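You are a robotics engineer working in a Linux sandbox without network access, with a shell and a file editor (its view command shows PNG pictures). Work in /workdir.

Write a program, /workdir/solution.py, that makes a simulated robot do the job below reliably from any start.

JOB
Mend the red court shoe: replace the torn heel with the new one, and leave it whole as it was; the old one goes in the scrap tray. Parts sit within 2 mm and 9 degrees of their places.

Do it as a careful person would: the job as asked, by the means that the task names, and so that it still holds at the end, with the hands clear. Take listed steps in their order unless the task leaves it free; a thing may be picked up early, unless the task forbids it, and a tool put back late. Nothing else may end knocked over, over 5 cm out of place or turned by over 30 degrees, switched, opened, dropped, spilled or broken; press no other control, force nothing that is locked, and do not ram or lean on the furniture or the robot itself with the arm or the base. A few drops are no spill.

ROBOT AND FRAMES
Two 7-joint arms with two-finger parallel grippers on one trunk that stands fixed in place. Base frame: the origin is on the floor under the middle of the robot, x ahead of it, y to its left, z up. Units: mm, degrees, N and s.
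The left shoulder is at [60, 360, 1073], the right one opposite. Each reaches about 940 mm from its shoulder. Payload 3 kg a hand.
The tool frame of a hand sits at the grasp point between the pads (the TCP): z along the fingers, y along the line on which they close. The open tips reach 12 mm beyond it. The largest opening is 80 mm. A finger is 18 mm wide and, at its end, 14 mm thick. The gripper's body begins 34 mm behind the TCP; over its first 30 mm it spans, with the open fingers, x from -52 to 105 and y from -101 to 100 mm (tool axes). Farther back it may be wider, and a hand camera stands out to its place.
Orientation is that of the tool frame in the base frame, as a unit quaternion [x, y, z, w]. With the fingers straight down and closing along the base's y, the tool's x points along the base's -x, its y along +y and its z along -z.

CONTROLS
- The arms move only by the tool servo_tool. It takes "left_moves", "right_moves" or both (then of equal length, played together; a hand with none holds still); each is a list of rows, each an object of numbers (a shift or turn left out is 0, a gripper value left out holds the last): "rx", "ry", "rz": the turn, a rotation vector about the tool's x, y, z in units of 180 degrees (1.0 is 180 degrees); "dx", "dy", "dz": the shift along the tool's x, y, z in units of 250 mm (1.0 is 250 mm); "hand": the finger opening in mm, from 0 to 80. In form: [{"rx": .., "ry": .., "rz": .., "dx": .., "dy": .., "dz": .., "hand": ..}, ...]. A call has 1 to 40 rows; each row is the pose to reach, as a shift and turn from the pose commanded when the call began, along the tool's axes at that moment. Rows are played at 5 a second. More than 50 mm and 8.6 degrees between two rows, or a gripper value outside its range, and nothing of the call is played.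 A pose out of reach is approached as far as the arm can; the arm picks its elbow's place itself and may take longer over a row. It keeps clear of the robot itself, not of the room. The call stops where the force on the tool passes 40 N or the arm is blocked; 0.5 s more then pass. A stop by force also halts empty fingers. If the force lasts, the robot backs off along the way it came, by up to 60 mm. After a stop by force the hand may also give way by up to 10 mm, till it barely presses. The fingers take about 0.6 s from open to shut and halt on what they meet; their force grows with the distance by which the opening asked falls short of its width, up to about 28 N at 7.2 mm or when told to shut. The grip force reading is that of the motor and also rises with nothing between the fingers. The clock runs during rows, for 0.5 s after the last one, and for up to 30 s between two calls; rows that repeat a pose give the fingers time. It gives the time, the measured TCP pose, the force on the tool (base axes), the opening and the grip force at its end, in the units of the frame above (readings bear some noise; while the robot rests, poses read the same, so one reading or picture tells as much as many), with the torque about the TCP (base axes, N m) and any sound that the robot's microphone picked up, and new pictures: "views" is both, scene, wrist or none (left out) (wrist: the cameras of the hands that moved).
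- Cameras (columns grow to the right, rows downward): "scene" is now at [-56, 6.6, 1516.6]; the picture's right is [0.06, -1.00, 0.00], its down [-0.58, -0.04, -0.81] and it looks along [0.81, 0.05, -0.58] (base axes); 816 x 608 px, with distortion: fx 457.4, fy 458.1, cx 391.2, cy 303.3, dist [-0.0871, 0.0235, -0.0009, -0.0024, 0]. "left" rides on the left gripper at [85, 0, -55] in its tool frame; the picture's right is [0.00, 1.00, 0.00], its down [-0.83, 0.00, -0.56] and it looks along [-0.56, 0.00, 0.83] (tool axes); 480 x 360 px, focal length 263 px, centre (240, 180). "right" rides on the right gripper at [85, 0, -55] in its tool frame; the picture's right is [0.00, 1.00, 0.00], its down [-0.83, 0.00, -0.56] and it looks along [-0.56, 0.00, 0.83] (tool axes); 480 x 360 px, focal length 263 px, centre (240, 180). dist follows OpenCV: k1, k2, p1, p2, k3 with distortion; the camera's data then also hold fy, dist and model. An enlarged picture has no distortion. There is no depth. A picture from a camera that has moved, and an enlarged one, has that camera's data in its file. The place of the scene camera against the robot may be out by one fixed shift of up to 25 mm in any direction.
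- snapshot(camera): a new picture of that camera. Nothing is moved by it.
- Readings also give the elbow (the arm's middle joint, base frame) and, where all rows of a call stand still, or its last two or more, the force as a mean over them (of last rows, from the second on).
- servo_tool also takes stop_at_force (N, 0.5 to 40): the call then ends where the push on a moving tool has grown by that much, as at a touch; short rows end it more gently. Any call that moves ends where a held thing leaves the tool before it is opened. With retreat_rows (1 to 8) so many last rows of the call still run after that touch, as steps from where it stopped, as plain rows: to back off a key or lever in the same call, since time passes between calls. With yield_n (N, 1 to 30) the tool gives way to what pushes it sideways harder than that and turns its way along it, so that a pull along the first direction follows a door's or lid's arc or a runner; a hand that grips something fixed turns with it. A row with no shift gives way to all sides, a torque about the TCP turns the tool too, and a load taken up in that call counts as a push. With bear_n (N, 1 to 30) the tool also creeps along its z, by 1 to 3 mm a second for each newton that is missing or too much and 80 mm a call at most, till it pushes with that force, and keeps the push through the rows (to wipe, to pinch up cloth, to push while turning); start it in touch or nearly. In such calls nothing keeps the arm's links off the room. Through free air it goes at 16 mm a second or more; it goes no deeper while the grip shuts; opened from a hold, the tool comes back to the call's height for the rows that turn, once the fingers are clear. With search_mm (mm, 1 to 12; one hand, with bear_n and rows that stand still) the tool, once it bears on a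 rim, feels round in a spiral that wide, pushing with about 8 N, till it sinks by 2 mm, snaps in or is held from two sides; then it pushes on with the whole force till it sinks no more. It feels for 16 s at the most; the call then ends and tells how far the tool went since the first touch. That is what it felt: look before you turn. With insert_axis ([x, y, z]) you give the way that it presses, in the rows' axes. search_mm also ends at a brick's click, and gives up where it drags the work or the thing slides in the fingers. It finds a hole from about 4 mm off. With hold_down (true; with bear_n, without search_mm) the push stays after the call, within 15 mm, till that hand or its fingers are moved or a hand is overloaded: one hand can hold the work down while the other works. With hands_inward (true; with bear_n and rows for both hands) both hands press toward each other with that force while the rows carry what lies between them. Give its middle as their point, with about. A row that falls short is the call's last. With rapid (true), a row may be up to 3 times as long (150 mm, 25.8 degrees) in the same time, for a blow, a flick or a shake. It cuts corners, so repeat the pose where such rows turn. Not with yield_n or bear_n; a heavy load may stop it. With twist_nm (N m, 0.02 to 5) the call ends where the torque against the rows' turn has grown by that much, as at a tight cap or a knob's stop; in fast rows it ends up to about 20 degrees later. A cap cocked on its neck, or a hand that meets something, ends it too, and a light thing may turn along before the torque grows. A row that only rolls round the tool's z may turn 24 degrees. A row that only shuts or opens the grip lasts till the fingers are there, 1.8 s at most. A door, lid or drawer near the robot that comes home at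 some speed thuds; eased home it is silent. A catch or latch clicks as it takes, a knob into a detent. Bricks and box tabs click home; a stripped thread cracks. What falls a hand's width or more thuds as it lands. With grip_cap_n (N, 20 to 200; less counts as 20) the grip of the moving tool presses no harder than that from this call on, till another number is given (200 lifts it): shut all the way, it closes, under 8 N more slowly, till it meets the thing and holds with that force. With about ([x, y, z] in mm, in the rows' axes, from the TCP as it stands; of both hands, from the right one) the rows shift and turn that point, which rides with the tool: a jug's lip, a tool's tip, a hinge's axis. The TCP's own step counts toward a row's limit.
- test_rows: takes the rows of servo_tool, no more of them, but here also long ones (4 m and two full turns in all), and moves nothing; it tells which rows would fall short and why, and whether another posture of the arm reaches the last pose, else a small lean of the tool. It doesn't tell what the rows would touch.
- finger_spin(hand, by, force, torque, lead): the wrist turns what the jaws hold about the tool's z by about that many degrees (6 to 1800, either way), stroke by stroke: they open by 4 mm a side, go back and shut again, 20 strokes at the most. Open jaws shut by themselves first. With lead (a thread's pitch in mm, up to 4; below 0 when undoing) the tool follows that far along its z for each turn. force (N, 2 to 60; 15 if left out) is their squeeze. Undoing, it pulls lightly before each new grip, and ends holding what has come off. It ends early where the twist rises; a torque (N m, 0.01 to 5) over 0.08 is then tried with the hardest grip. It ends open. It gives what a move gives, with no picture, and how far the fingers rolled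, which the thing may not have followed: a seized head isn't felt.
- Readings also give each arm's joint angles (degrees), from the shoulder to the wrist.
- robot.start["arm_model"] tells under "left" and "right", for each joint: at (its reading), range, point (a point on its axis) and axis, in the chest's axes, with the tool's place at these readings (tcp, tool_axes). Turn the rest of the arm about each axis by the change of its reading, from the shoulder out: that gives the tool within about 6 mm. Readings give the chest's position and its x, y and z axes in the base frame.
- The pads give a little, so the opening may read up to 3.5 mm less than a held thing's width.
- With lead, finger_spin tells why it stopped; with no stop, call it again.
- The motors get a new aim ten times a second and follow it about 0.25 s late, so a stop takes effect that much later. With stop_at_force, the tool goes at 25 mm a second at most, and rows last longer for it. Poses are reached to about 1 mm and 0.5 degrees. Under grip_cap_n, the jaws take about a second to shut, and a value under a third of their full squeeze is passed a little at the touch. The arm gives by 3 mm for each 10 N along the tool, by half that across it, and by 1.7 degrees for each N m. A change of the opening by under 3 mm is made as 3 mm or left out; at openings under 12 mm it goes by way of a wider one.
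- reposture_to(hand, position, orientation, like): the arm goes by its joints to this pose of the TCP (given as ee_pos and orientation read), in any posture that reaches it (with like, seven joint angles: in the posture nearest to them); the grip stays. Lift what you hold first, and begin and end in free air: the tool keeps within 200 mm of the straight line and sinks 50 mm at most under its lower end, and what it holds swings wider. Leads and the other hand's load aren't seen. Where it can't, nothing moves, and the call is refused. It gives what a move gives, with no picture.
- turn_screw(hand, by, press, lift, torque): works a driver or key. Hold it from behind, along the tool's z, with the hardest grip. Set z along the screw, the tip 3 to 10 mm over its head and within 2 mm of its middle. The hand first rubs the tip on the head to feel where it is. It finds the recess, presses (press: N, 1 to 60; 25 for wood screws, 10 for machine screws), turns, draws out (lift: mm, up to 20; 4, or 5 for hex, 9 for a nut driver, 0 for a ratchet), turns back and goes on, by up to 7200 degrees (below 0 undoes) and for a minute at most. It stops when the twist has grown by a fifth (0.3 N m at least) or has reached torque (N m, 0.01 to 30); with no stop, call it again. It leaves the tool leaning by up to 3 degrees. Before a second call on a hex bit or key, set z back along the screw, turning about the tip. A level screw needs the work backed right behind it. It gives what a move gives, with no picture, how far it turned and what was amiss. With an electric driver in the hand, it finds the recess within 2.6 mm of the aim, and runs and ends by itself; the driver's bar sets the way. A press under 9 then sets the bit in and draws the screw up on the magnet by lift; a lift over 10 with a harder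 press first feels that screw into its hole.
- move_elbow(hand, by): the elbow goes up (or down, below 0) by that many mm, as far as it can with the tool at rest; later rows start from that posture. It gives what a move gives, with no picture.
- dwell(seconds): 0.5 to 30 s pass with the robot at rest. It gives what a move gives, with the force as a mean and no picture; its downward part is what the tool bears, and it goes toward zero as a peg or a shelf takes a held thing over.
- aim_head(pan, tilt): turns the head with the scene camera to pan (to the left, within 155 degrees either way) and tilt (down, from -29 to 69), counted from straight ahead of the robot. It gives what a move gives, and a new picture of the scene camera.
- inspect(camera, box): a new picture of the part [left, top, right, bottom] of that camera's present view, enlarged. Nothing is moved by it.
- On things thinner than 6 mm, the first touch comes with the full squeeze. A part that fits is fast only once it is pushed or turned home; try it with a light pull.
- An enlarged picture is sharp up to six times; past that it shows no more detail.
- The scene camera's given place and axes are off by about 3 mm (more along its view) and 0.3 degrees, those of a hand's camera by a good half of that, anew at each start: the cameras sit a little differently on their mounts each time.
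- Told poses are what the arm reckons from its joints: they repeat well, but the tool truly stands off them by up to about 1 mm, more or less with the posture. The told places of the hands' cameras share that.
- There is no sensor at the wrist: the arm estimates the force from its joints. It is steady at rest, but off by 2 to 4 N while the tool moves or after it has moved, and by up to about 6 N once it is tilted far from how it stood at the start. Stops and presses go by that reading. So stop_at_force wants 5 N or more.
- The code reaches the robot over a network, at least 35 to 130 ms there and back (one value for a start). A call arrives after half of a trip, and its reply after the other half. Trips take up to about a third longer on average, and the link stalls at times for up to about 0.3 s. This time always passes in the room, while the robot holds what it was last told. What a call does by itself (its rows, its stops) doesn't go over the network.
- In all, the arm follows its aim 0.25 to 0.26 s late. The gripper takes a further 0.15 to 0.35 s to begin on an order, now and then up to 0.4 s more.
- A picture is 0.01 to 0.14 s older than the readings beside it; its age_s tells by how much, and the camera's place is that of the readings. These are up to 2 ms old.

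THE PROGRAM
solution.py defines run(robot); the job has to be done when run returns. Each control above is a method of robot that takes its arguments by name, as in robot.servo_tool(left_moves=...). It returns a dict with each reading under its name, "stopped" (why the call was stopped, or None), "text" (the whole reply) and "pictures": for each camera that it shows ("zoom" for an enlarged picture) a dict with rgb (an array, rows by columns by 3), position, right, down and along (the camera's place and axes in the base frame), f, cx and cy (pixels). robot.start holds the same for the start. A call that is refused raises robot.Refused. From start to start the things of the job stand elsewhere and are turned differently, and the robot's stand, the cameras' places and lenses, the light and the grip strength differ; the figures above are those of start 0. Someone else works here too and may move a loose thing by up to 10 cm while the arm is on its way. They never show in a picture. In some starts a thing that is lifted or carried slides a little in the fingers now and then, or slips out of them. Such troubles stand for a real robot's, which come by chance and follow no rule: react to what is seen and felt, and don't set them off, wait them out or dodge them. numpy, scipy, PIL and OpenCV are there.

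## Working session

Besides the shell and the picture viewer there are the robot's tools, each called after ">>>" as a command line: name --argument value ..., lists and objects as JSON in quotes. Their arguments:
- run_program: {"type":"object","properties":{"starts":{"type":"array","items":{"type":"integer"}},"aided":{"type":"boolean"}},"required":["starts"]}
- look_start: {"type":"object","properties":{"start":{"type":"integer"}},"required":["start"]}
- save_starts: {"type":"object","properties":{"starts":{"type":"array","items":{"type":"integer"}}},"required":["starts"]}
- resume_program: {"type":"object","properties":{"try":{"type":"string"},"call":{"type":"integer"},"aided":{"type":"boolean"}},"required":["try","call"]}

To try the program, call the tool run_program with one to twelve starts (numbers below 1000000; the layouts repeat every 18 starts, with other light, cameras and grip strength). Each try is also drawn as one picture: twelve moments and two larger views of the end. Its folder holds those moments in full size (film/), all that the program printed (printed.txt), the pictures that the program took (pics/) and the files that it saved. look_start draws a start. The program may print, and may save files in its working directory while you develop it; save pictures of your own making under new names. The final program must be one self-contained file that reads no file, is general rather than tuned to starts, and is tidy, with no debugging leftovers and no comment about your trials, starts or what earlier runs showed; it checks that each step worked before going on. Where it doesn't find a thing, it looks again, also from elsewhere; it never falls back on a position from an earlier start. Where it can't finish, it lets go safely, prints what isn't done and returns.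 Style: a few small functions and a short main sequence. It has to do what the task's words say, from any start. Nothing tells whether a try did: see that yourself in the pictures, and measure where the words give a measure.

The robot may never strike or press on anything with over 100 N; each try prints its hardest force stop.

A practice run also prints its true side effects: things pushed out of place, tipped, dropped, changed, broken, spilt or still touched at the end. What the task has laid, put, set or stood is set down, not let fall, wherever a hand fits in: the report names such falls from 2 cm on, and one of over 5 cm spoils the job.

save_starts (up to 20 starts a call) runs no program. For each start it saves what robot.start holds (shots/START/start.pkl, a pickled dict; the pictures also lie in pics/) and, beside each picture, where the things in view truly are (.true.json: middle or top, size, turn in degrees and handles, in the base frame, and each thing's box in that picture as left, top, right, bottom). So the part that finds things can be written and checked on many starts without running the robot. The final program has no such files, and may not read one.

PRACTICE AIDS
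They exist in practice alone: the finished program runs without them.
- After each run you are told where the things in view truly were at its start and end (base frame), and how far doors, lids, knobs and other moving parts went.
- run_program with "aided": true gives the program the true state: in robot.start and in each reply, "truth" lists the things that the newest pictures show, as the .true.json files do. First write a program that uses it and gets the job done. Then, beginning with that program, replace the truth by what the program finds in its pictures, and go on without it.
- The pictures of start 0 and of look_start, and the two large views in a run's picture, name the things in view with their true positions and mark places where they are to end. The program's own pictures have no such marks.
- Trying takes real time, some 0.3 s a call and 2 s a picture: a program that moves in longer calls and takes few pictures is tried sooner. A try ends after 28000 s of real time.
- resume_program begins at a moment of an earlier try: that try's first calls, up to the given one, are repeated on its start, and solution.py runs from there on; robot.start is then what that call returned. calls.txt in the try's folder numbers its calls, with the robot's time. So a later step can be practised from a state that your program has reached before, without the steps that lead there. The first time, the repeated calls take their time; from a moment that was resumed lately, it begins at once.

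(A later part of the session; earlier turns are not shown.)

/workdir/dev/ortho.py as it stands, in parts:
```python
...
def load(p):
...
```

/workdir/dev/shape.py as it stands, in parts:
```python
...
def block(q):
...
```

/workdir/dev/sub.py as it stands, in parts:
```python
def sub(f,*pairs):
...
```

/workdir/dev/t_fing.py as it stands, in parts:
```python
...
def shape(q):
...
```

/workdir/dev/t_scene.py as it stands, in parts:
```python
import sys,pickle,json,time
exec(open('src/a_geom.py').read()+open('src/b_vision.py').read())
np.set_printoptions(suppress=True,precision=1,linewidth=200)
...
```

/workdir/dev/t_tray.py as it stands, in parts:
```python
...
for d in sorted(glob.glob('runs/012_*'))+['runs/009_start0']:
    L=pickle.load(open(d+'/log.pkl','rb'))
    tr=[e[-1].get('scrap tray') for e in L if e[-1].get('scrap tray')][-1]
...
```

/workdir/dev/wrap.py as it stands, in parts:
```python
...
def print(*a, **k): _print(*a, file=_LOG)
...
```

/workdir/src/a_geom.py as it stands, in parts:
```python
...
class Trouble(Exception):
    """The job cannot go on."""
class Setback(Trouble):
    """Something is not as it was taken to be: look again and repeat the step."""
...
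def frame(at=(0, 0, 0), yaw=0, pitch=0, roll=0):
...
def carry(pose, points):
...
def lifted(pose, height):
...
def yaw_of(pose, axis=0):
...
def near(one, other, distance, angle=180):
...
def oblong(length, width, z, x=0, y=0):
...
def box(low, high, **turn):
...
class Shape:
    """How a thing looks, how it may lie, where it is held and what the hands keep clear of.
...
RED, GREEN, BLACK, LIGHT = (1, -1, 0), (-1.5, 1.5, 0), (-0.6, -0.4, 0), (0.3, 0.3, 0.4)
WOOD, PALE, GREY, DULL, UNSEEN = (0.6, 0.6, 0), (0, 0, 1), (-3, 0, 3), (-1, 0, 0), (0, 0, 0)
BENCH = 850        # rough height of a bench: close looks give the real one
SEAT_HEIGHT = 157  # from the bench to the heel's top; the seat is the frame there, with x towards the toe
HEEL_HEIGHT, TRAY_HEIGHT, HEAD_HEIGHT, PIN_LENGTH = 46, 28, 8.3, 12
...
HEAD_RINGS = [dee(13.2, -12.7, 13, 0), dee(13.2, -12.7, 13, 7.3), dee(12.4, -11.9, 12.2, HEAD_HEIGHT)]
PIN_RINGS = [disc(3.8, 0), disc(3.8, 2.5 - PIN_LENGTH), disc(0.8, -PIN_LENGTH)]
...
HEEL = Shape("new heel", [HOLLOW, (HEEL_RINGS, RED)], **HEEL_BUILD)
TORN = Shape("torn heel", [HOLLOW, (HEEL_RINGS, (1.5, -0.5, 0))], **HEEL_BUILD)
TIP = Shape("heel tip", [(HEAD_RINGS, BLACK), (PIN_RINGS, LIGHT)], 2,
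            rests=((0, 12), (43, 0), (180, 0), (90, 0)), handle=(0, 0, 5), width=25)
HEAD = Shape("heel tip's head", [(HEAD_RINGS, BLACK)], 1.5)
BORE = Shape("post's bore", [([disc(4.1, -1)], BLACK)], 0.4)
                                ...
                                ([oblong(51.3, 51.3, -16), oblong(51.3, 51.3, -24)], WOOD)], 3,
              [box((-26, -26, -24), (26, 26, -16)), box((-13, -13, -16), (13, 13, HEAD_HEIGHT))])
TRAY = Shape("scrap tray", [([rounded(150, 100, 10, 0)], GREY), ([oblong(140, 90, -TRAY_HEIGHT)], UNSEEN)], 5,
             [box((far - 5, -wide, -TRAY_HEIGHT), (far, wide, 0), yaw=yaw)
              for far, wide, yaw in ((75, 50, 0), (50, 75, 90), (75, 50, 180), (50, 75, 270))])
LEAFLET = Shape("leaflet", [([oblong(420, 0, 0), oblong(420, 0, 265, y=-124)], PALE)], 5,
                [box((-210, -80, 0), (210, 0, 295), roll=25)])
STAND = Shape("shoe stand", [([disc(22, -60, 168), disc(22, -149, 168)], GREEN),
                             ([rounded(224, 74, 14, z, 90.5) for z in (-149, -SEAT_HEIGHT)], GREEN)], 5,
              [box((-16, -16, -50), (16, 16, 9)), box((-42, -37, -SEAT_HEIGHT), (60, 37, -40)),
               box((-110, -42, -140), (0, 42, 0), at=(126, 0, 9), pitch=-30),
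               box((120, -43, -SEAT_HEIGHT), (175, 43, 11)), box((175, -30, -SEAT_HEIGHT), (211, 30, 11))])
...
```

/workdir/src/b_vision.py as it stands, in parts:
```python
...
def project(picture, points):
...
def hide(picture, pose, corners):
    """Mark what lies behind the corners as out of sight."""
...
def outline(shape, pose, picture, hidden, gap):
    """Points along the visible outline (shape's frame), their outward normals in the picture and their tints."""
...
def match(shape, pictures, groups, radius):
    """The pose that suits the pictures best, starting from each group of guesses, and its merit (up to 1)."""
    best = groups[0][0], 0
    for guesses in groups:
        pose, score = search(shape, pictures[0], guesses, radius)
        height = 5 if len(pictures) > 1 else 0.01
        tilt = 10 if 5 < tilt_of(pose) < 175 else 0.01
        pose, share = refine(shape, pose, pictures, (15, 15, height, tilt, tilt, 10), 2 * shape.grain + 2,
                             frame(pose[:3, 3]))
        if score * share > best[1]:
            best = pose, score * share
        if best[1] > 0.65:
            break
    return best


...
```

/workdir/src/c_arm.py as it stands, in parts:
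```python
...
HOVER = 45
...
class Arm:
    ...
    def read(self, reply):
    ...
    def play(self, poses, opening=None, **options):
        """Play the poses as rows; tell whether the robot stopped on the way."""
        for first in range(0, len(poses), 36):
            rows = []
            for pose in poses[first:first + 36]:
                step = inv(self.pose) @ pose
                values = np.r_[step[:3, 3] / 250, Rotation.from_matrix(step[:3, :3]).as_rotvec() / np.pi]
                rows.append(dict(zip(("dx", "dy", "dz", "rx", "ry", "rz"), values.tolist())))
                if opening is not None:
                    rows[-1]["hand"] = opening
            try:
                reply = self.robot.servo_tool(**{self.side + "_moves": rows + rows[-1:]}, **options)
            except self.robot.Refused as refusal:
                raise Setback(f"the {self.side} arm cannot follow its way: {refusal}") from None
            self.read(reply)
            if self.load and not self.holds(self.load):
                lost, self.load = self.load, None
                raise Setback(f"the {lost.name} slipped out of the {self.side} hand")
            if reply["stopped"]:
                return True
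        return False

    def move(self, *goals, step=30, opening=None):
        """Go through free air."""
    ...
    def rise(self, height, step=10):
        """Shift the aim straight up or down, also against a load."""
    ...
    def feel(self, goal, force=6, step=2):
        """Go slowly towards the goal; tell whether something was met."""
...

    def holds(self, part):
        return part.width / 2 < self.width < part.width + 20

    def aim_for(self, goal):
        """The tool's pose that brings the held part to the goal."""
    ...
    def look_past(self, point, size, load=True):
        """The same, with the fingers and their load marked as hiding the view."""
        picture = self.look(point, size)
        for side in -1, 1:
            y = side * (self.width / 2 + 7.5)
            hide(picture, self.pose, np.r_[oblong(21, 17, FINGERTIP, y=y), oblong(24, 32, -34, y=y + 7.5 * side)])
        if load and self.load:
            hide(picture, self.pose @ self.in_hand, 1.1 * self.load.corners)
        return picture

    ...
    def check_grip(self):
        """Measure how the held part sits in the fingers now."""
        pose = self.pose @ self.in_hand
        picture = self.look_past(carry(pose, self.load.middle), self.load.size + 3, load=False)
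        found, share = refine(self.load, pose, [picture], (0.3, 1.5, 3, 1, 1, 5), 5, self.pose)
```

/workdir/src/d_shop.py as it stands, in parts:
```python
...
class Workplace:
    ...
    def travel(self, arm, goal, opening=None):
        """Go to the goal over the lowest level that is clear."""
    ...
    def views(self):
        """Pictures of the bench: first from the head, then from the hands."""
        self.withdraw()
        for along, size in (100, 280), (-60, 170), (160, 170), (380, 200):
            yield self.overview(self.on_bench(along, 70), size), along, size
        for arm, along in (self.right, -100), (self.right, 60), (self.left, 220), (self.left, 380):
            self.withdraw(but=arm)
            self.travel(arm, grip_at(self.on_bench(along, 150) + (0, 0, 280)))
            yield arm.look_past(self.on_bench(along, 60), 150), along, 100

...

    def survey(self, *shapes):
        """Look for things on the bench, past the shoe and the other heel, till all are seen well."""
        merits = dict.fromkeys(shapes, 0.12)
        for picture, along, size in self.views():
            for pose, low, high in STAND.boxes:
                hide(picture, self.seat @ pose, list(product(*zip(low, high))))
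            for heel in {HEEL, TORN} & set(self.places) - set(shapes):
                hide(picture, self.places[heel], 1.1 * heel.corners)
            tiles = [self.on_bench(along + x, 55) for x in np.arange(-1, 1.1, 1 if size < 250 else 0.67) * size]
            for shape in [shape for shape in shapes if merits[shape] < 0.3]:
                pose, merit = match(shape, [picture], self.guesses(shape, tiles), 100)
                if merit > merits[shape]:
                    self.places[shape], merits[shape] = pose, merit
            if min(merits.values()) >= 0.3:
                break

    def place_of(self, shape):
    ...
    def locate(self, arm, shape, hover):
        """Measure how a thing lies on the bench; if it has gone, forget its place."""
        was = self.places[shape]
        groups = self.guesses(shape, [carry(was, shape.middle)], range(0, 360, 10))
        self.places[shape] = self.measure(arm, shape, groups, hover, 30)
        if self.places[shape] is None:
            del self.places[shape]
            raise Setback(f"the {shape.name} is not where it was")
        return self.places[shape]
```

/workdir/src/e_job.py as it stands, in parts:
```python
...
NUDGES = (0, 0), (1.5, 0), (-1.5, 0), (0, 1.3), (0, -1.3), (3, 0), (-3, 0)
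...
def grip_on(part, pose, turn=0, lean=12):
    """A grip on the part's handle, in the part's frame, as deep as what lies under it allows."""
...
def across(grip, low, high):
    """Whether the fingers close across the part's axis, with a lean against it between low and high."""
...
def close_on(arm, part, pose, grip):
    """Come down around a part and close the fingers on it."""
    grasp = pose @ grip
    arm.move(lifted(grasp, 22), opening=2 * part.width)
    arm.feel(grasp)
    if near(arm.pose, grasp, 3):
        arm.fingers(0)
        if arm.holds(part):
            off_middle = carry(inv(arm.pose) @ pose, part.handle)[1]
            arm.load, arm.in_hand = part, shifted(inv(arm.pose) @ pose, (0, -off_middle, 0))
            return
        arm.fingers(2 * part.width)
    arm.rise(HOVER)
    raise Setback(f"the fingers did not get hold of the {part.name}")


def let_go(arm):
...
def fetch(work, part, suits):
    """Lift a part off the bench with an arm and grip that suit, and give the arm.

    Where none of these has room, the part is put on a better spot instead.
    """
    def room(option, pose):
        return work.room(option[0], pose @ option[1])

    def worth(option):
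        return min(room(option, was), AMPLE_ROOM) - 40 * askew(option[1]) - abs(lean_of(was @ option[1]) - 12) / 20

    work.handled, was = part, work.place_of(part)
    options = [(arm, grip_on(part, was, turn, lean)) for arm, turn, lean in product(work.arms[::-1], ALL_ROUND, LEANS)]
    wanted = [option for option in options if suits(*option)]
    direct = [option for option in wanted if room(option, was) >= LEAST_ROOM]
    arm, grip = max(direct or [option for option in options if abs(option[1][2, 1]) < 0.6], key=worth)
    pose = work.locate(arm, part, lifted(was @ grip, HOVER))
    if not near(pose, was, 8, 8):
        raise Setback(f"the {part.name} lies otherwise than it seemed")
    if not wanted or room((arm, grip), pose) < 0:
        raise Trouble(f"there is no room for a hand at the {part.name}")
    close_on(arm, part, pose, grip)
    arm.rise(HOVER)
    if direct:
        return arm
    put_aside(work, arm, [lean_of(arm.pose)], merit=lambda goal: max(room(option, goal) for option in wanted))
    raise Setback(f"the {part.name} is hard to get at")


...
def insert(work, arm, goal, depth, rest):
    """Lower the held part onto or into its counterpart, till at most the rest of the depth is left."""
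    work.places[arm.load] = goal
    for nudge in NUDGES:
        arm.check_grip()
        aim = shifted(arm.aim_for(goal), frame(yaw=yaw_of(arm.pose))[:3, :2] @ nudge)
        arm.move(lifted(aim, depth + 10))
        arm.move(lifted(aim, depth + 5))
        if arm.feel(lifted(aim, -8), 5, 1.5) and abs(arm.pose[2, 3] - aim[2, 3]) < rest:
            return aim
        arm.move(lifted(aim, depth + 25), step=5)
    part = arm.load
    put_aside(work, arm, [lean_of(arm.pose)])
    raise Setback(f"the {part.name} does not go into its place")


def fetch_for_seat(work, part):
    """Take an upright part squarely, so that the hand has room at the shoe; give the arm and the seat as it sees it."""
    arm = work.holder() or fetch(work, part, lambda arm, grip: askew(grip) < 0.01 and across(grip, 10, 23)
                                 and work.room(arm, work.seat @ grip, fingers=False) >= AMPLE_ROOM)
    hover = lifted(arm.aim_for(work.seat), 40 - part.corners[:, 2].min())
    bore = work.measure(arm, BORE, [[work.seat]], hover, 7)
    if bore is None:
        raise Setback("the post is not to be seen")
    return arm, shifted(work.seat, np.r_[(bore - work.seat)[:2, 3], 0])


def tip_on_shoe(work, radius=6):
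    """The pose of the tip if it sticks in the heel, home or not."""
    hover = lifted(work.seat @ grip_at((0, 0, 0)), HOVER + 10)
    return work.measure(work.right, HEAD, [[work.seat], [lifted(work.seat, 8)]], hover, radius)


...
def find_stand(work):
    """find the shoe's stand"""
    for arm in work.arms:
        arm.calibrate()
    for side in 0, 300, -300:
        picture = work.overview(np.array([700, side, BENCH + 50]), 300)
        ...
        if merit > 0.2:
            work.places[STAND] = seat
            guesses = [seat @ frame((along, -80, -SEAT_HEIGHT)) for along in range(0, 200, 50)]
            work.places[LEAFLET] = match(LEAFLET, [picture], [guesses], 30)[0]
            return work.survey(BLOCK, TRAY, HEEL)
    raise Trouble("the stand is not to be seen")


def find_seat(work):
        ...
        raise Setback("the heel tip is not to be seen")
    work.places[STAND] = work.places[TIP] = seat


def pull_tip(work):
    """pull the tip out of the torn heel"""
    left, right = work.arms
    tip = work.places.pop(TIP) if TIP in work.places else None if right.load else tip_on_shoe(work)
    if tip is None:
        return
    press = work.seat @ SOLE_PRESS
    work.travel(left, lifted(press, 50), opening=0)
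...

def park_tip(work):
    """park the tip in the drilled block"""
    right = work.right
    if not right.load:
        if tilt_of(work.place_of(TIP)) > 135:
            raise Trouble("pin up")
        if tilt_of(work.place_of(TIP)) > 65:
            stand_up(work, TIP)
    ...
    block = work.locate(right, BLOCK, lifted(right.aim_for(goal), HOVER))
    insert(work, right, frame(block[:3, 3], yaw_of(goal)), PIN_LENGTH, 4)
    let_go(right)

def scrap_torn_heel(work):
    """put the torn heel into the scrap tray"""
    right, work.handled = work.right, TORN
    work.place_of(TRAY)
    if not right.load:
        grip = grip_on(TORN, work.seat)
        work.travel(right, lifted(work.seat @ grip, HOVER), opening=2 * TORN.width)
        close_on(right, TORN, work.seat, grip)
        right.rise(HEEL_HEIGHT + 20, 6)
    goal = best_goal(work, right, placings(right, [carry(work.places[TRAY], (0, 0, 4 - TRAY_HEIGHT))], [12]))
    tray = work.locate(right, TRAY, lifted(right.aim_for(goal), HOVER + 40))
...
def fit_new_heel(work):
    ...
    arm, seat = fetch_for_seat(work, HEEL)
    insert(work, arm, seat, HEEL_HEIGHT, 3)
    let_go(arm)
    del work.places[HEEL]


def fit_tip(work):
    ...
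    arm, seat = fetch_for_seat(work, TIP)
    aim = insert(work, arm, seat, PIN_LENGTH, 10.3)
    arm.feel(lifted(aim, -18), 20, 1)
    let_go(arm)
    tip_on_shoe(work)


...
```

View /workdir/pics/m.png

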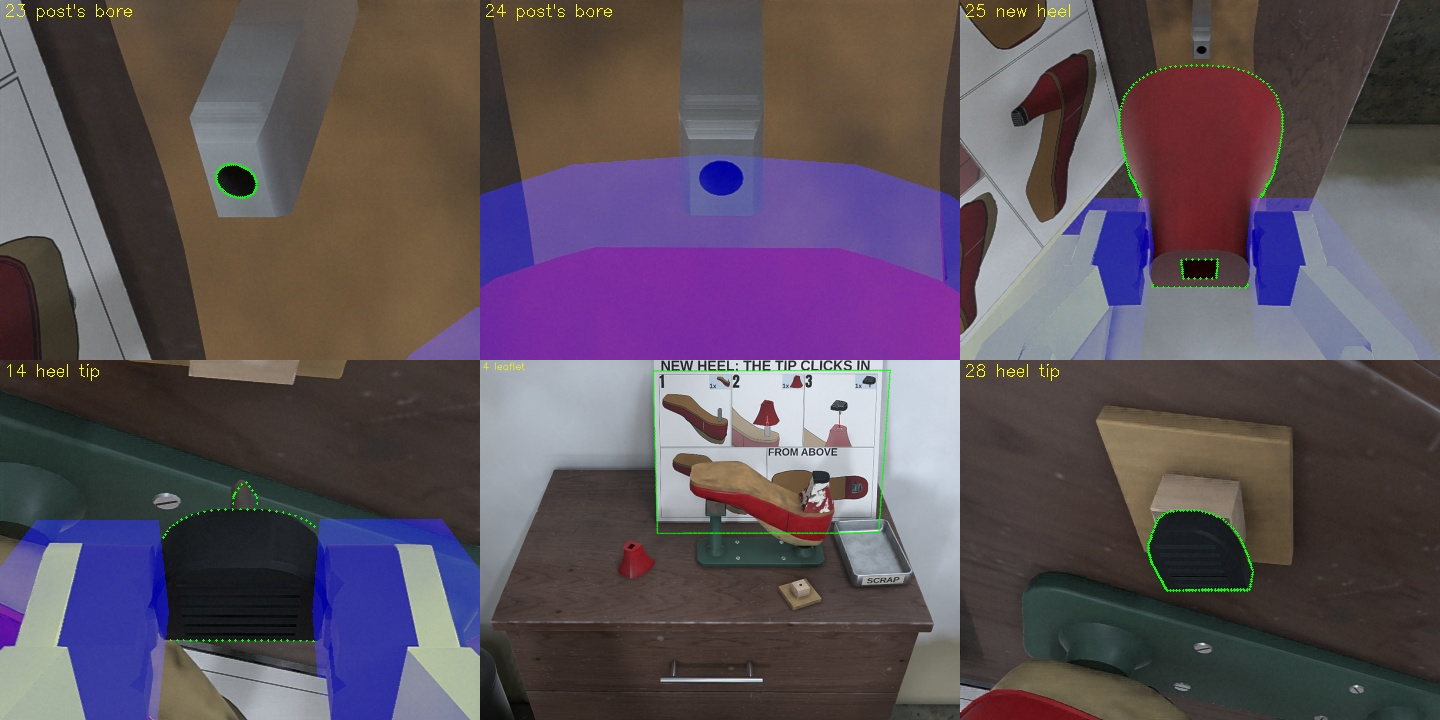

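```bash
cd /workdir; cat > dev/lib.py <<'E'
import pickle,glob,sys,time
import numpy as np, cv2
np.set_printoptions(suppress=True,precision=1,linewidth=200)
for _f in sorted(glob.glob('/workdir/src/[a-z]_*.py')): exec(open(_f).read())
def prep(p):
    p=dict(p); p["planes"]=np.moveaxis(cv2.GaussianBlur(p["rgb"].astype(np.float32),(0,0),1.3),-1,0); p["hidden"]=p["hidden"].copy(); return p
def entries(pat,kind=None,name=None):
    for d in sorted(glob.glob(f'/workdir/runs/{pat}')):
        try: L=pickle.load(open(d+'/log.pkl','rb'))
        except Exception as e: continue
        for i,e in enumerate(L):
            if (kind is None or e[0]==kind) and (name is None or e[1] in name.split()): yield d.split('/')[-1],i,e
def draw(shape,pose,pic,txt=''):
    im=np.ascontiguousarray(pic["rgb"]).copy(); im[pic["hidden"]>0,2]=160
    pts=outline(shape,pose,pic,pic["hidden"],shape.grain/2)[0]
    for u in project(pic,carry(pose,pts)) if len(pts) else (): cv2.circle(im,tuple(np.round(u*16).astype(int)),14,(0,255,0),-1,shift=4)
    cv2.putText(im,txt,(4,16),0,.55,(255,255,0),1); return im
def sheet(ims,c=3,w=480):
    ims=[cv2.resize(i,(w,w*3//4),interpolation=cv2.INTER_AREA) for i in ims]
    while len(ims)%c: ims.append(np.zeros_like(ims[0]))
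    cv2.imwrite('/workdir/pics/m.png',np.vstack([np.hstack(ims[i:i+c]) for i in range(0,len(ims),c)])[...,::-1])
def ypr(p): return Rotation.from_matrix(p[:3,:3]).as_euler('ZYX',degrees=True)
E
cat > /tmp/t.py <<'E'
exec(open('/workdir/dev/lib.py').read())
for d,i,e in entries('019*','match','STAND'):
    print(list(e[-1].keys())); print({k:v for k,v in e[-1].items() if 'lea' in k or 'card' in k or 'sheet' in k})
L=pickle.load(open('/workdir/runs/016_start22/log.pkl','rb')); print([(e[0],e[1] if isinstance(e[1],str) else type(e[1])) for e in L][:8]); print([type(x) for x in L[0]])
E
python3 /tmp/t.py
```

```text
['new heel', 'small heel tip', 'torn heel', 'red court shoe', 'drilled block', 'scrap tray']
{}
[('search', <class 'tuple'>), ('refine', <class 'tuple'>), ('search', <class 'tuple'>), ('refine', <class 'tuple'>), ('search', <class 'tuple'>), ('refine', <class 'tuple'>), ('search', <class 'tuple'>), ('refine', <class 'tuple'>)]
[<class 'str'>, <class 'tuple'>, <class 'dict'>, <class 'list'>, <class 'int'>, <class 'numpy.ndarray'>, <class 'numpy.float64'>, <class 'dict'>]
```

```bash
cd /workdir; cat > /tmp/t.py <<'E'
exec(open('/workdir/dev/lib.py').read())
import json
print(open('shots/4/pics/000_scene.true.json').read()[:1500])
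L=pickle.load(open('/workdir/runs/016_start22/log.pkl','rb')); 
for e in L[:6]: print(e[0], e[2]['rgb'].shape, e[2]['f'], e[2]['position'], e[4], e[5][:3,3], list(e[7]))
E
python3 /tmp/t.py; grep -l -i leaflet runs/*/*.txt shots/*/pics/*.json 2>/dev/null | head
```

```text
{"time_s": 0.0, "things": [{"name": "new heel", "centre": [676.0, 137.0, 873.0], "size": [56.0, 56.0, 46.0], "yaw": -27.0, "tilt": 0, "foot_top_z": [850.0, 896.0], "box": [287, 314, 313, 340]}, {"name": "small heel tip", "centre": [711.0, -176.0, 1006.0], "size": [26.0, 26.0, 20.0], "yaw": 90.0, "tilt": 0, "foot_top_z": [996.0, 1016.0], "box": [414, 257, 426, 266]}, {"name": "torn heel", "centre": [711.0, -176.0, 984.0], "size": [56.0, 56.0, 46.0], "yaw": 90.0, "tilt": 0, "foot_top_z": [961.0, 1008.0], "box": [407, 262, 431, 286]}, {"name": "scrap tray", "top": [702.0, -279.0, 854.0], "size": [88.0, 138.0], "yaw": -86.0}, {"name": "scrap tray", "centre": [702.0, -279.0, 864.0], "size": [100.0, 150.0, 28.0], "yaw": -86.0, "tilt": 0, "foot_top_z": [850.0, 878.0], "box": [431, 285, 484, 331]}, {"name": "red court shoe", "centre": [712.0, -85.0, 945.0], "size": [237.0, 84.0, 142.0], "yaw": 90.0, "tilt": 0, "foot_top_z": [874.0, 1016.0], "box": [332, 255, 431, 308]}, {"name": "drilled block", "centre": [606.0, -144.0, 862.0], "size": [52.0, 52.0, 24.0], "yaw": -67.0, "tilt": 0, "foot_top_z": [850.0, 874.0], "box": [399, 329, 427, 351]}]}
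search (606, 816, 3) 958.9 [ -58.8    1.3 1510.2] 100 [ 725. -165. 1007.] ['new heel', 'small heel tip', 'torn heel', 'red court shoe', 'drilled block', 'scrap tray']
runs/002_start0/printed.txt
runs/012_start7/log.txt
runs/012_start8/log.txt
runs/013_start12/log.txt
runs/013_start7/log.txt
runs/013_start8/log.txt
runs/016_start28/log.txt
runs/016_start30/log.txt
runs/018_start21/log.txt
runs/019_start22/log.txtTraceback (most recent call last):
  File "/tmp/t.py", line 5, in <module>
    for e in L[:6]: print(e[0], e[2]['rgb'].shape, e[2]['f'], e[2]['position'], e[4], e[5][:3,3], list(e[7]))
                                ~~~~^^^^^^^
TypeError: list indices must be integers or slices, not str
```

```bash
cd /workdir; cat > /tmp/t.py <<'E'
exec(open('/workdir/dev/lib.py').read())
import json
T={}
for k in range(18):
    for c in ('scene','left','right'):
        for o in json.load(open(f'shots/{k}/pics/000_{c}.true.json'))['things']:
            if 'leaf' in o['name']: T[k]=o
for d in glob.glob('runs/*/log.pkl'):
    try: L=pickle.load(open(d,'rb'))
    except: continue
    for e in L:
        if isinstance(e[-1],dict):
            for n,o in e[-1].items():
                if isinstance(n,str) and 'leaf' in n: T[int(d.split('start')[1].split('/')[0])%18]=o
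print({k:(v['centre'],v['yaw']) for k,v in T.items()})
LEAF=Shape("leaflet",[([oblong(420,0,z,y=-0.466*z) for z in (60,265)],UNSEEN),([oblong(420,0,z,y=-0.466*z) for z in (0,60)],PALE)],4)
ims=[]
for d in sorted(glob.glob('runs/016*')):
    e=pickle.load(open(d+'/log.pkl','rb'))[0]; pic=e[2]; pic['hidden']=np.zeros(pic['rgb'].shape[:2],np.uint8); pic=prep(pic)
    guesses=[frame((x,y,BENCH+SEAT_HEIGHT),yaw) for x,y,yaw in product((600,800),(-200,0,200),range(0,360,10))]
    seat,m=match(STAND,[pic],[guesses],100)
    for pose,low,high in STAND.boxes: hide(pic,seat@pose,list(product(*zip(low,high))))
    g=[seat@frame((along,-80,-SEAT_HEIGHT),yaw) for along in range(0,200,50) for yaw in (-4,0,4)]
    p,m2=match(LEAF,[pic],[g],36)
    k=int(d.split('start')[1])%18; tr=e[-1]['small heel tip']['centre']
    print(k,'stand %.2f'%m,'leaf %.2f'%m2,(inv(seat)@p)[:3,3],ypr(inv(seat)@p)[:1], k in T and (T[k]['centre'][1]-tr[1],-(T[k]['centre'][0]-96.5-tr[0]),T[k]['yaw']))
    ims.append(draw(LEAF,p,pic,str(k)))
sheet(ims,4,400)
E
python3 /tmp/t.py
```

```text
{2: ([880.0, 47.0, 983.0], -88.0), 12: ([931.0, -49.0, 983.0], -89.0), 13: ([871.0, -4.0, 983.0], -89.0), 7: ([878.0, -21.0, 983.0], -90.0), 3: ([873.0, 107.0, 983.0], -90.0), 10: ([944.0, 92.0, 983.0], -92.0), 9: ([887.0, 147.0, 983.0], -93.0), 0: ([940.0, -48.0, 983.0], -91.0), 6: ([934.0, -5.0, 983.0], -94.0), 8: ([879.0, -12.0, 983.0], -93.0), 4: ([899.0, -102.0, 983.0], -90.0), 5: ([891.0, -109.0, 983.0], -90.0), 11: ([940.0, 31.0, 983.0], -90.0), 1: ([940.0, 107.0, 983.0], -90.0)}
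1 stand 0.45 leaf 0.15 [ 130.6  -86.6 -157. ] [0.1] (134.0, -82.5, -90.0)
2 stand 0.43 leaf 0.15 [ 119.6  -78.5 -157. ] [1.1] (124.0, -72.5, -88.0)
3 stand 0.40 leaf 0.14 [ 136.3  -72.  -157. ] [-0.] (134.0, -65.5, -90.0)
4 stand 0.40 leaf 0.12 [  74.6  -95.2 -157. ] [-0.1] (74.0, -91.5, -90.0)
5 stand 0.37 leaf 0.15 [  59.5  -89.9 -157. ] [0.4] (68.0, -83.5, -90.0)
6 stand 0.43 leaf 0.18 [  75.7  -79.7 -157. ] [-3.8] (72.0, -76.5, -94.0)
7 stand 0.40 leaf 0.10 [  55.6  -74.5 -157. ] [0.3] (56.0, -70.5, -90.0)
8 stand 0.41 leaf 0.14 [  66.  -76. -157.] [-2.8] (65.0, -71.5, -93.0)
9 stand 0.36 leaf 0.17 [ 182.2  -86.2 -157. ] [-3.] (174.0, -79.5, -93.0)
10 stand 0.43 leaf 0.17 [ 174.5  -90.1 -157. ] [-2.6] (169.0, -86.5, -92.0)
11 stand 0.42 leaf 0.14 [ 100.7  -88.9 -157. ] [-0.2] (108.0, -82.5, -90.0)
12 stand 0.42 leaf 0.13 [  75.3  -85.4 -157. ] [3.2] (77.0, -73.5, -89.0)
```

View /workdir/pics/m.png

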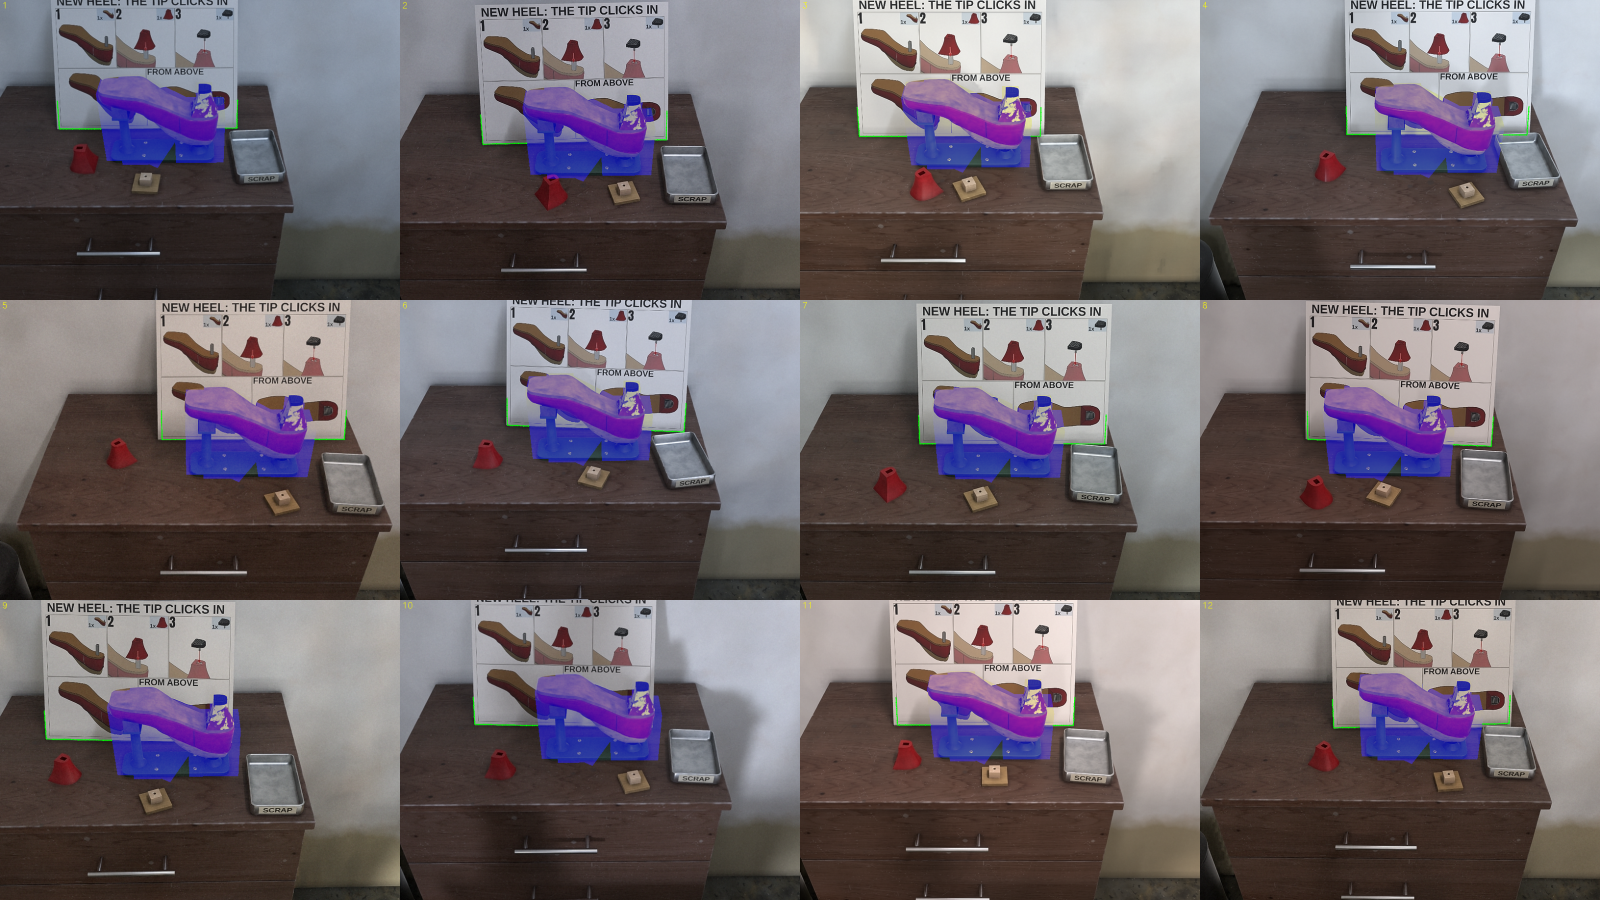

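```bash
cd /workdir; cat > /tmp/e.py <<'E'
exec(open('dev/sub.py').read())
sub('src/a_geom.py',
'''TIP = Shape("heel tip", [(HEAD_RINGS, BLACK), (PIN_RINGS, LIGHT)], 2,
            rests=''','''TIP = Shape("heel tip", [(HEAD_RINGS, BLACK), (PIN_RINGS, LIGHT)], 2, [box((-13, -13, 0), (13, 13, HEAD_HEIGHT))],
            rests=''',
'box((-13, -13, -16), (13, 13, HEAD_HEIGHT))','box((-11, -11, -16), (11, 11, 0))',
'''LEAFLET = Shape("leaflet", [([oblong(420, 0, 0), oblong(420, 0, 265, y=-124)], PALE)], 5,
                [box((-210, -80, 0), (210, 0, 295), roll=25)])''',
'''LEAFLET = Shape("leaflet", [([oblong(420, 0, z, y=-0.47 * z) for z in heights], tint)
                            for heights, tint in (((60, 265), UNSEEN), ((0, 60), PALE))], 4,
                [box((-213, -80, -5), (213, 5, 295), roll=25)])''',
'box((-16, -16, -50), (16, 16, 9))','box((-7, -5, -50), (7, 5, 0))')
sub('src/b_vision.py','height = 5 if len(pictures) > 1 else 0.01','height = 5 if len(pictures) > 1 and shape is not BORE else 0.01')
sub('src/c_arm.py',
'''            if self.load and not self.holds(self.load):''','''            if self.load and self.width < 3:''',
'''    def holds(self, part):
        return part.width / 2 < self.width < part.width + 20

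''','',
'1.1 * self.load.corners','1.06 * self.load.corners',
'''        """Measure how the held part sits in the fingers now."""''','''        """Measure how the held part sits in the fingers now; tell whether it could be made out."""''',
'''(0.3, 1.5, 3, 1, 1, 5), 5, self.pose)''','''(1, 0.3, 3, 0.5, 2, 2), 5, self.pose)
        if share > 0.5:
            self.in_hand = inv(self.pose) @ found
        return share > 0.5''')
sub('src/d_shop.py',
'''        """Pictures of the bench: first from the head, then from the hands."""''','''        """Pictures of the bench, first from the head and then from the hands, each with the stretch it shows."""''',
'''    def survey(self, *shapes):
        """Look for things on the bench, past the shoe and the other heel, till all are seen well."""
        merits = dict.fromkeys(shapes, 0.12)
        for picture, along, size in self.views():
            for pose, low, high in STAND.boxes:
                hide(picture, self.seat @ pose, list(product(*zip(low, high))))
            for heel in {HEEL, TORN} & set(self.places) - set(shapes):
                hide(picture, self.places[heel], 1.1 * heel.corners)
''','''    def hide_known(self, picture):
        for shape, place in self.places.items():
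            for pose, low, high in shape.boxes if shape is not LEAFLET else ():
                hide(picture, place @ pose, list(product(*zip(low, high))))

    def survey(self, *shapes):
        """Look for things on the bench, past those that are known, till all are seen well."""
        merits, found = dict.fromkeys(shapes, 0.12), {}
        for picture, along, size in self.views():
            self.hide_known(picture)
''',
'''                    self.places[shape], merits[shape] = pose, merit
            if min(merits.values()) >= 0.3:
                break
''','''                    found[shape], merits[shape] = pose, merit
            if min(merits.values()) >= 0.3:
                break
        self.places.update(found)
''',
'''        """Measure how a thing lies on the bench; if it has gone, forget its place."""
        was = self.places[shape]
        groups = self.guesses(shape, [carry(was, shape.middle)], range(0, 360, 10))
''','''        """Measure how a thing lies now; if it has gone, forget its place."""
        was = self.places[shape]
        groups = [[was]] + self.guesses(shape, [carry(was, shape.middle)], range(0, 360, 10))
''')
sub('src/e_job.py',
'''        if arm.holds(part):''','''        if part.width - 8 < arm.width < part.width + 20:''',
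'''abs(option[1][2, 1]) < 0.6]''','''abs(option[1][2, 1]) < 0.27]''',
'''    arm.rise(HOVER)
    if direct:''','''    arm.rise(HOVER + 20, 8)
    if direct:''',
'''    """Lower the held part onto or into its counterpart, till at most the rest of the depth is left."""
    work.places[arm.load] = goal
    for nudge in NUDGES:
        arm.check_grip()
''','''    """Lower the held part onto or into its counterpart; go on each time at most the rest of the depth is left."""
    work.places[arm.load] = goal
    for nudge in NUDGES:
        if not arm.check_grip():
            break
''',
'''            return aim
        arm.move(lifted(aim, depth + 25), step=5)''','''            yield aim
        arm.move(lifted(aim, depth + 25), step=5)''',
'40 - part.corners','50 - part.corners',
'''            work.places[STAND] = seat
            guesses = [seat @ frame((along, -80, -SEAT_HEIGHT)) for along in range(0, 200, 50)]
            work.places[LEAFLET] = match(LEAFLET, [picture], [guesses], 30)[0]
''','''            work.places = {STAND: seat, TORN: seat}
            work.hide_known(picture)
            guesses = [seat @ frame((along, -80, -SEAT_HEIGHT), yaw)
                       for along, yaw in product(range(0, 250, 50), (-4, 0, 4))]
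            work.places[LEAFLET] = match(LEAFLET, [picture], [guesses], 36)[0]
''',
'''    work.places[STAND] = work.places[TIP] = seat
''','''    work.places.update({STAND: seat, TORN: seat, TIP: seat})
''',
'''    left, right = work.arms
    tip = work.places.pop(TIP) if TIP in work.places else None if right.load else tip_on_shoe(work)
    if tip is None:
        return
''','''    left, right, work.handled = *work.arms, TIP
    tip = work.places.pop(TIP) if TIP in work.places else None if right.load else tip_on_shoe(work)
    if tip is None:
        return
''',
'''    insert(work, right, frame(block[:3, 3], yaw_of(goal)), PIN_LENGTH, 4)
''','''    next(insert(work, right, frame(block[:3, 3], yaw_of(goal)), PIN_LENGTH, 5))
''',
'''    right, work.handled = work.right, TORN
    work.place_of(TRAY)
    if not right.load:
        grip = grip_on(TORN, work.seat)
        work.travel(right, lifted(work.seat @ grip, HOVER), opening=2 * TORN.width)
        close_on(right, TORN, work.seat, grip)
        right.rise(HEEL_HEIGHT + 20, 6)
''','''    right = work.right
    work.place_of(TRAY)
    if not right.load:
        fetch(work, TORN, lambda arm, grip: arm is right and across(grip, -100, 100))
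''',
'''    insert(work, arm, seat, HEEL_HEIGHT, 3)
    let_go(arm)
    del work.places[HEEL]
''','''    next(insert(work, arm, seat, HEEL_HEIGHT, 6))
    let_go(arm)
    if not is_home(work.locate(arm, HEEL, arm.pose), seat):
        raise Setback("the new heel is not down on the sole")
''',
'''    aim = insert(work, arm, seat, PIN_LENGTH, 10.3)
    arm.feel(lifted(aim, -18), 20, 1)
    let_go(arm)
    tip_on_shoe(work)
''','''    for aim in insert(work, arm, seat, PIN_LENGTH, 10.3):
        arm.feel(lifted(aim, -18), 20, 1)
        if "snap" in arm.heard:
            break
    let_go(arm)
    if not is_home(tip_on_shoe(work), seat):
        raise Trouble("the heel tip is not home")
''',
'''def tip_on_shoe(''','''def is_home(pose, seat):
    return pose is not None and abs(pose[2, 3] - seat[2, 3]) < 1.8 and near(pose, seat, 5, 8)


def tip_on_shoe(''')
E
python3 /tmp/e.py && dev/build.sh dev
```

```text
986 solution.py
```

>>> run_program --starts '[31,32]' --aided true

```text
start 31: the program ran to its end; ended at 354 s after 204 calls; force stops 0; side effects: none; picture: runs/020_start31/film.png
truly, at the start (base frame, mm): new heel middle [627.0, 203.0, 873.0], turned 150.0 degrees; small heel tip middle [711.0, -76.0, 1006.0], turned 90.0 degrees; torn heel middle [711.0, -76.0, 984.0], turned 90.0 degrees; scrap tray top [675.0, -190.0, 854.0], turned -87.0 degrees; red court shoe middle [712.0, 15.0, 945.0], turned 90.0 degrees; drilled block middle [614.0, 39.0, 862.0], turned -104.0 degrees; scrap tray middle [675.0, -190.0, 864.0], turned -87.0 degrees
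truly, at the end (base frame, mm): new heel middle [710.0, -76.0, 984.0], turned 92.0 degrees; small heel tip middle [588.0, 204.0, 857.0], turned -15.0 degrees; torn heel middle [675.0, -190.0, 877.0], turned 89.0 degrees; scrap tray top [675.0, -190.0, 854.0], turned -87.0 degrees; drilled block middle [612.0, 38.0, 862.0], turned -104.0 degrees; red court shoe middle [712.0, 15.0, 945.0], turned 90.0 degrees; top stock chest drawer middle [705.0, 100.0, 723.0], slid to 0.0 (shut 0.0, open 343.0); leaflet middle [871.0, -4.0, 983.0], turned -89.0 degrees
truly, parts that move: top stock chest drawer slides from 0 (shut) to 343 (open) mm: 0 at the start, 0 to 0 on the way, 0 at the end; second stock chest drawer slides from 0 (shut) to 343 (open) mm: 0 at the start, 0 to 0 on the way, 0 at the end
EXC Setback('the right arm did not reach its goal')

start 32: the program ran to its end; ended at 229 s after 134 calls; force stops 0; side effects: none; picture: runs/020_start32/film.png
truly, at the start (base frame, mm): new heel middle [678.0, 218.0, 873.0], turned -96.0 degrees; small heel tip middle [711.0, -77.0, 1006.0], turned 90.0 degrees; torn heel middle [711.0, -76.0, 984.0], turned 90.0 degrees; scrap tray top [670.0, -181.0, 854.0], turned -87.0 degrees; red court shoe middle [712.0, 15.0, 945.0], turned 90.0 degrees; drilled block middle [611.0, -3.0, 862.0], turned -79.0 degrees; scrap tray middle [670.0, -181.0, 864.0], turned -87.0 degrees
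truly, at the end (base frame, mm): new heel middle [711.0, -76.0, 984.0], turned 88.0 degrees; small heel tip middle [711.0, -77.0, 1006.0], turned 89.0 degrees; torn heel middle [670.0, -181.0, 877.0], turned 90.0 degrees; scrap tray top [670.0, -181.0, 854.0], turned -87.0 degrees; scrap tray middle [670.0, -181.0, 864.0], turned -87.0 degrees
truly, parts that move: top stock chest drawer slides from 0 (shut) to 343 (open) mm: 0 at the start, 0 to 0 on the way, 0 at the end; second stock chest drawer slides from 0 (shut) to 343 (open) mm: 0 at the start, 0 to 0 on the way, 0 at the end
```

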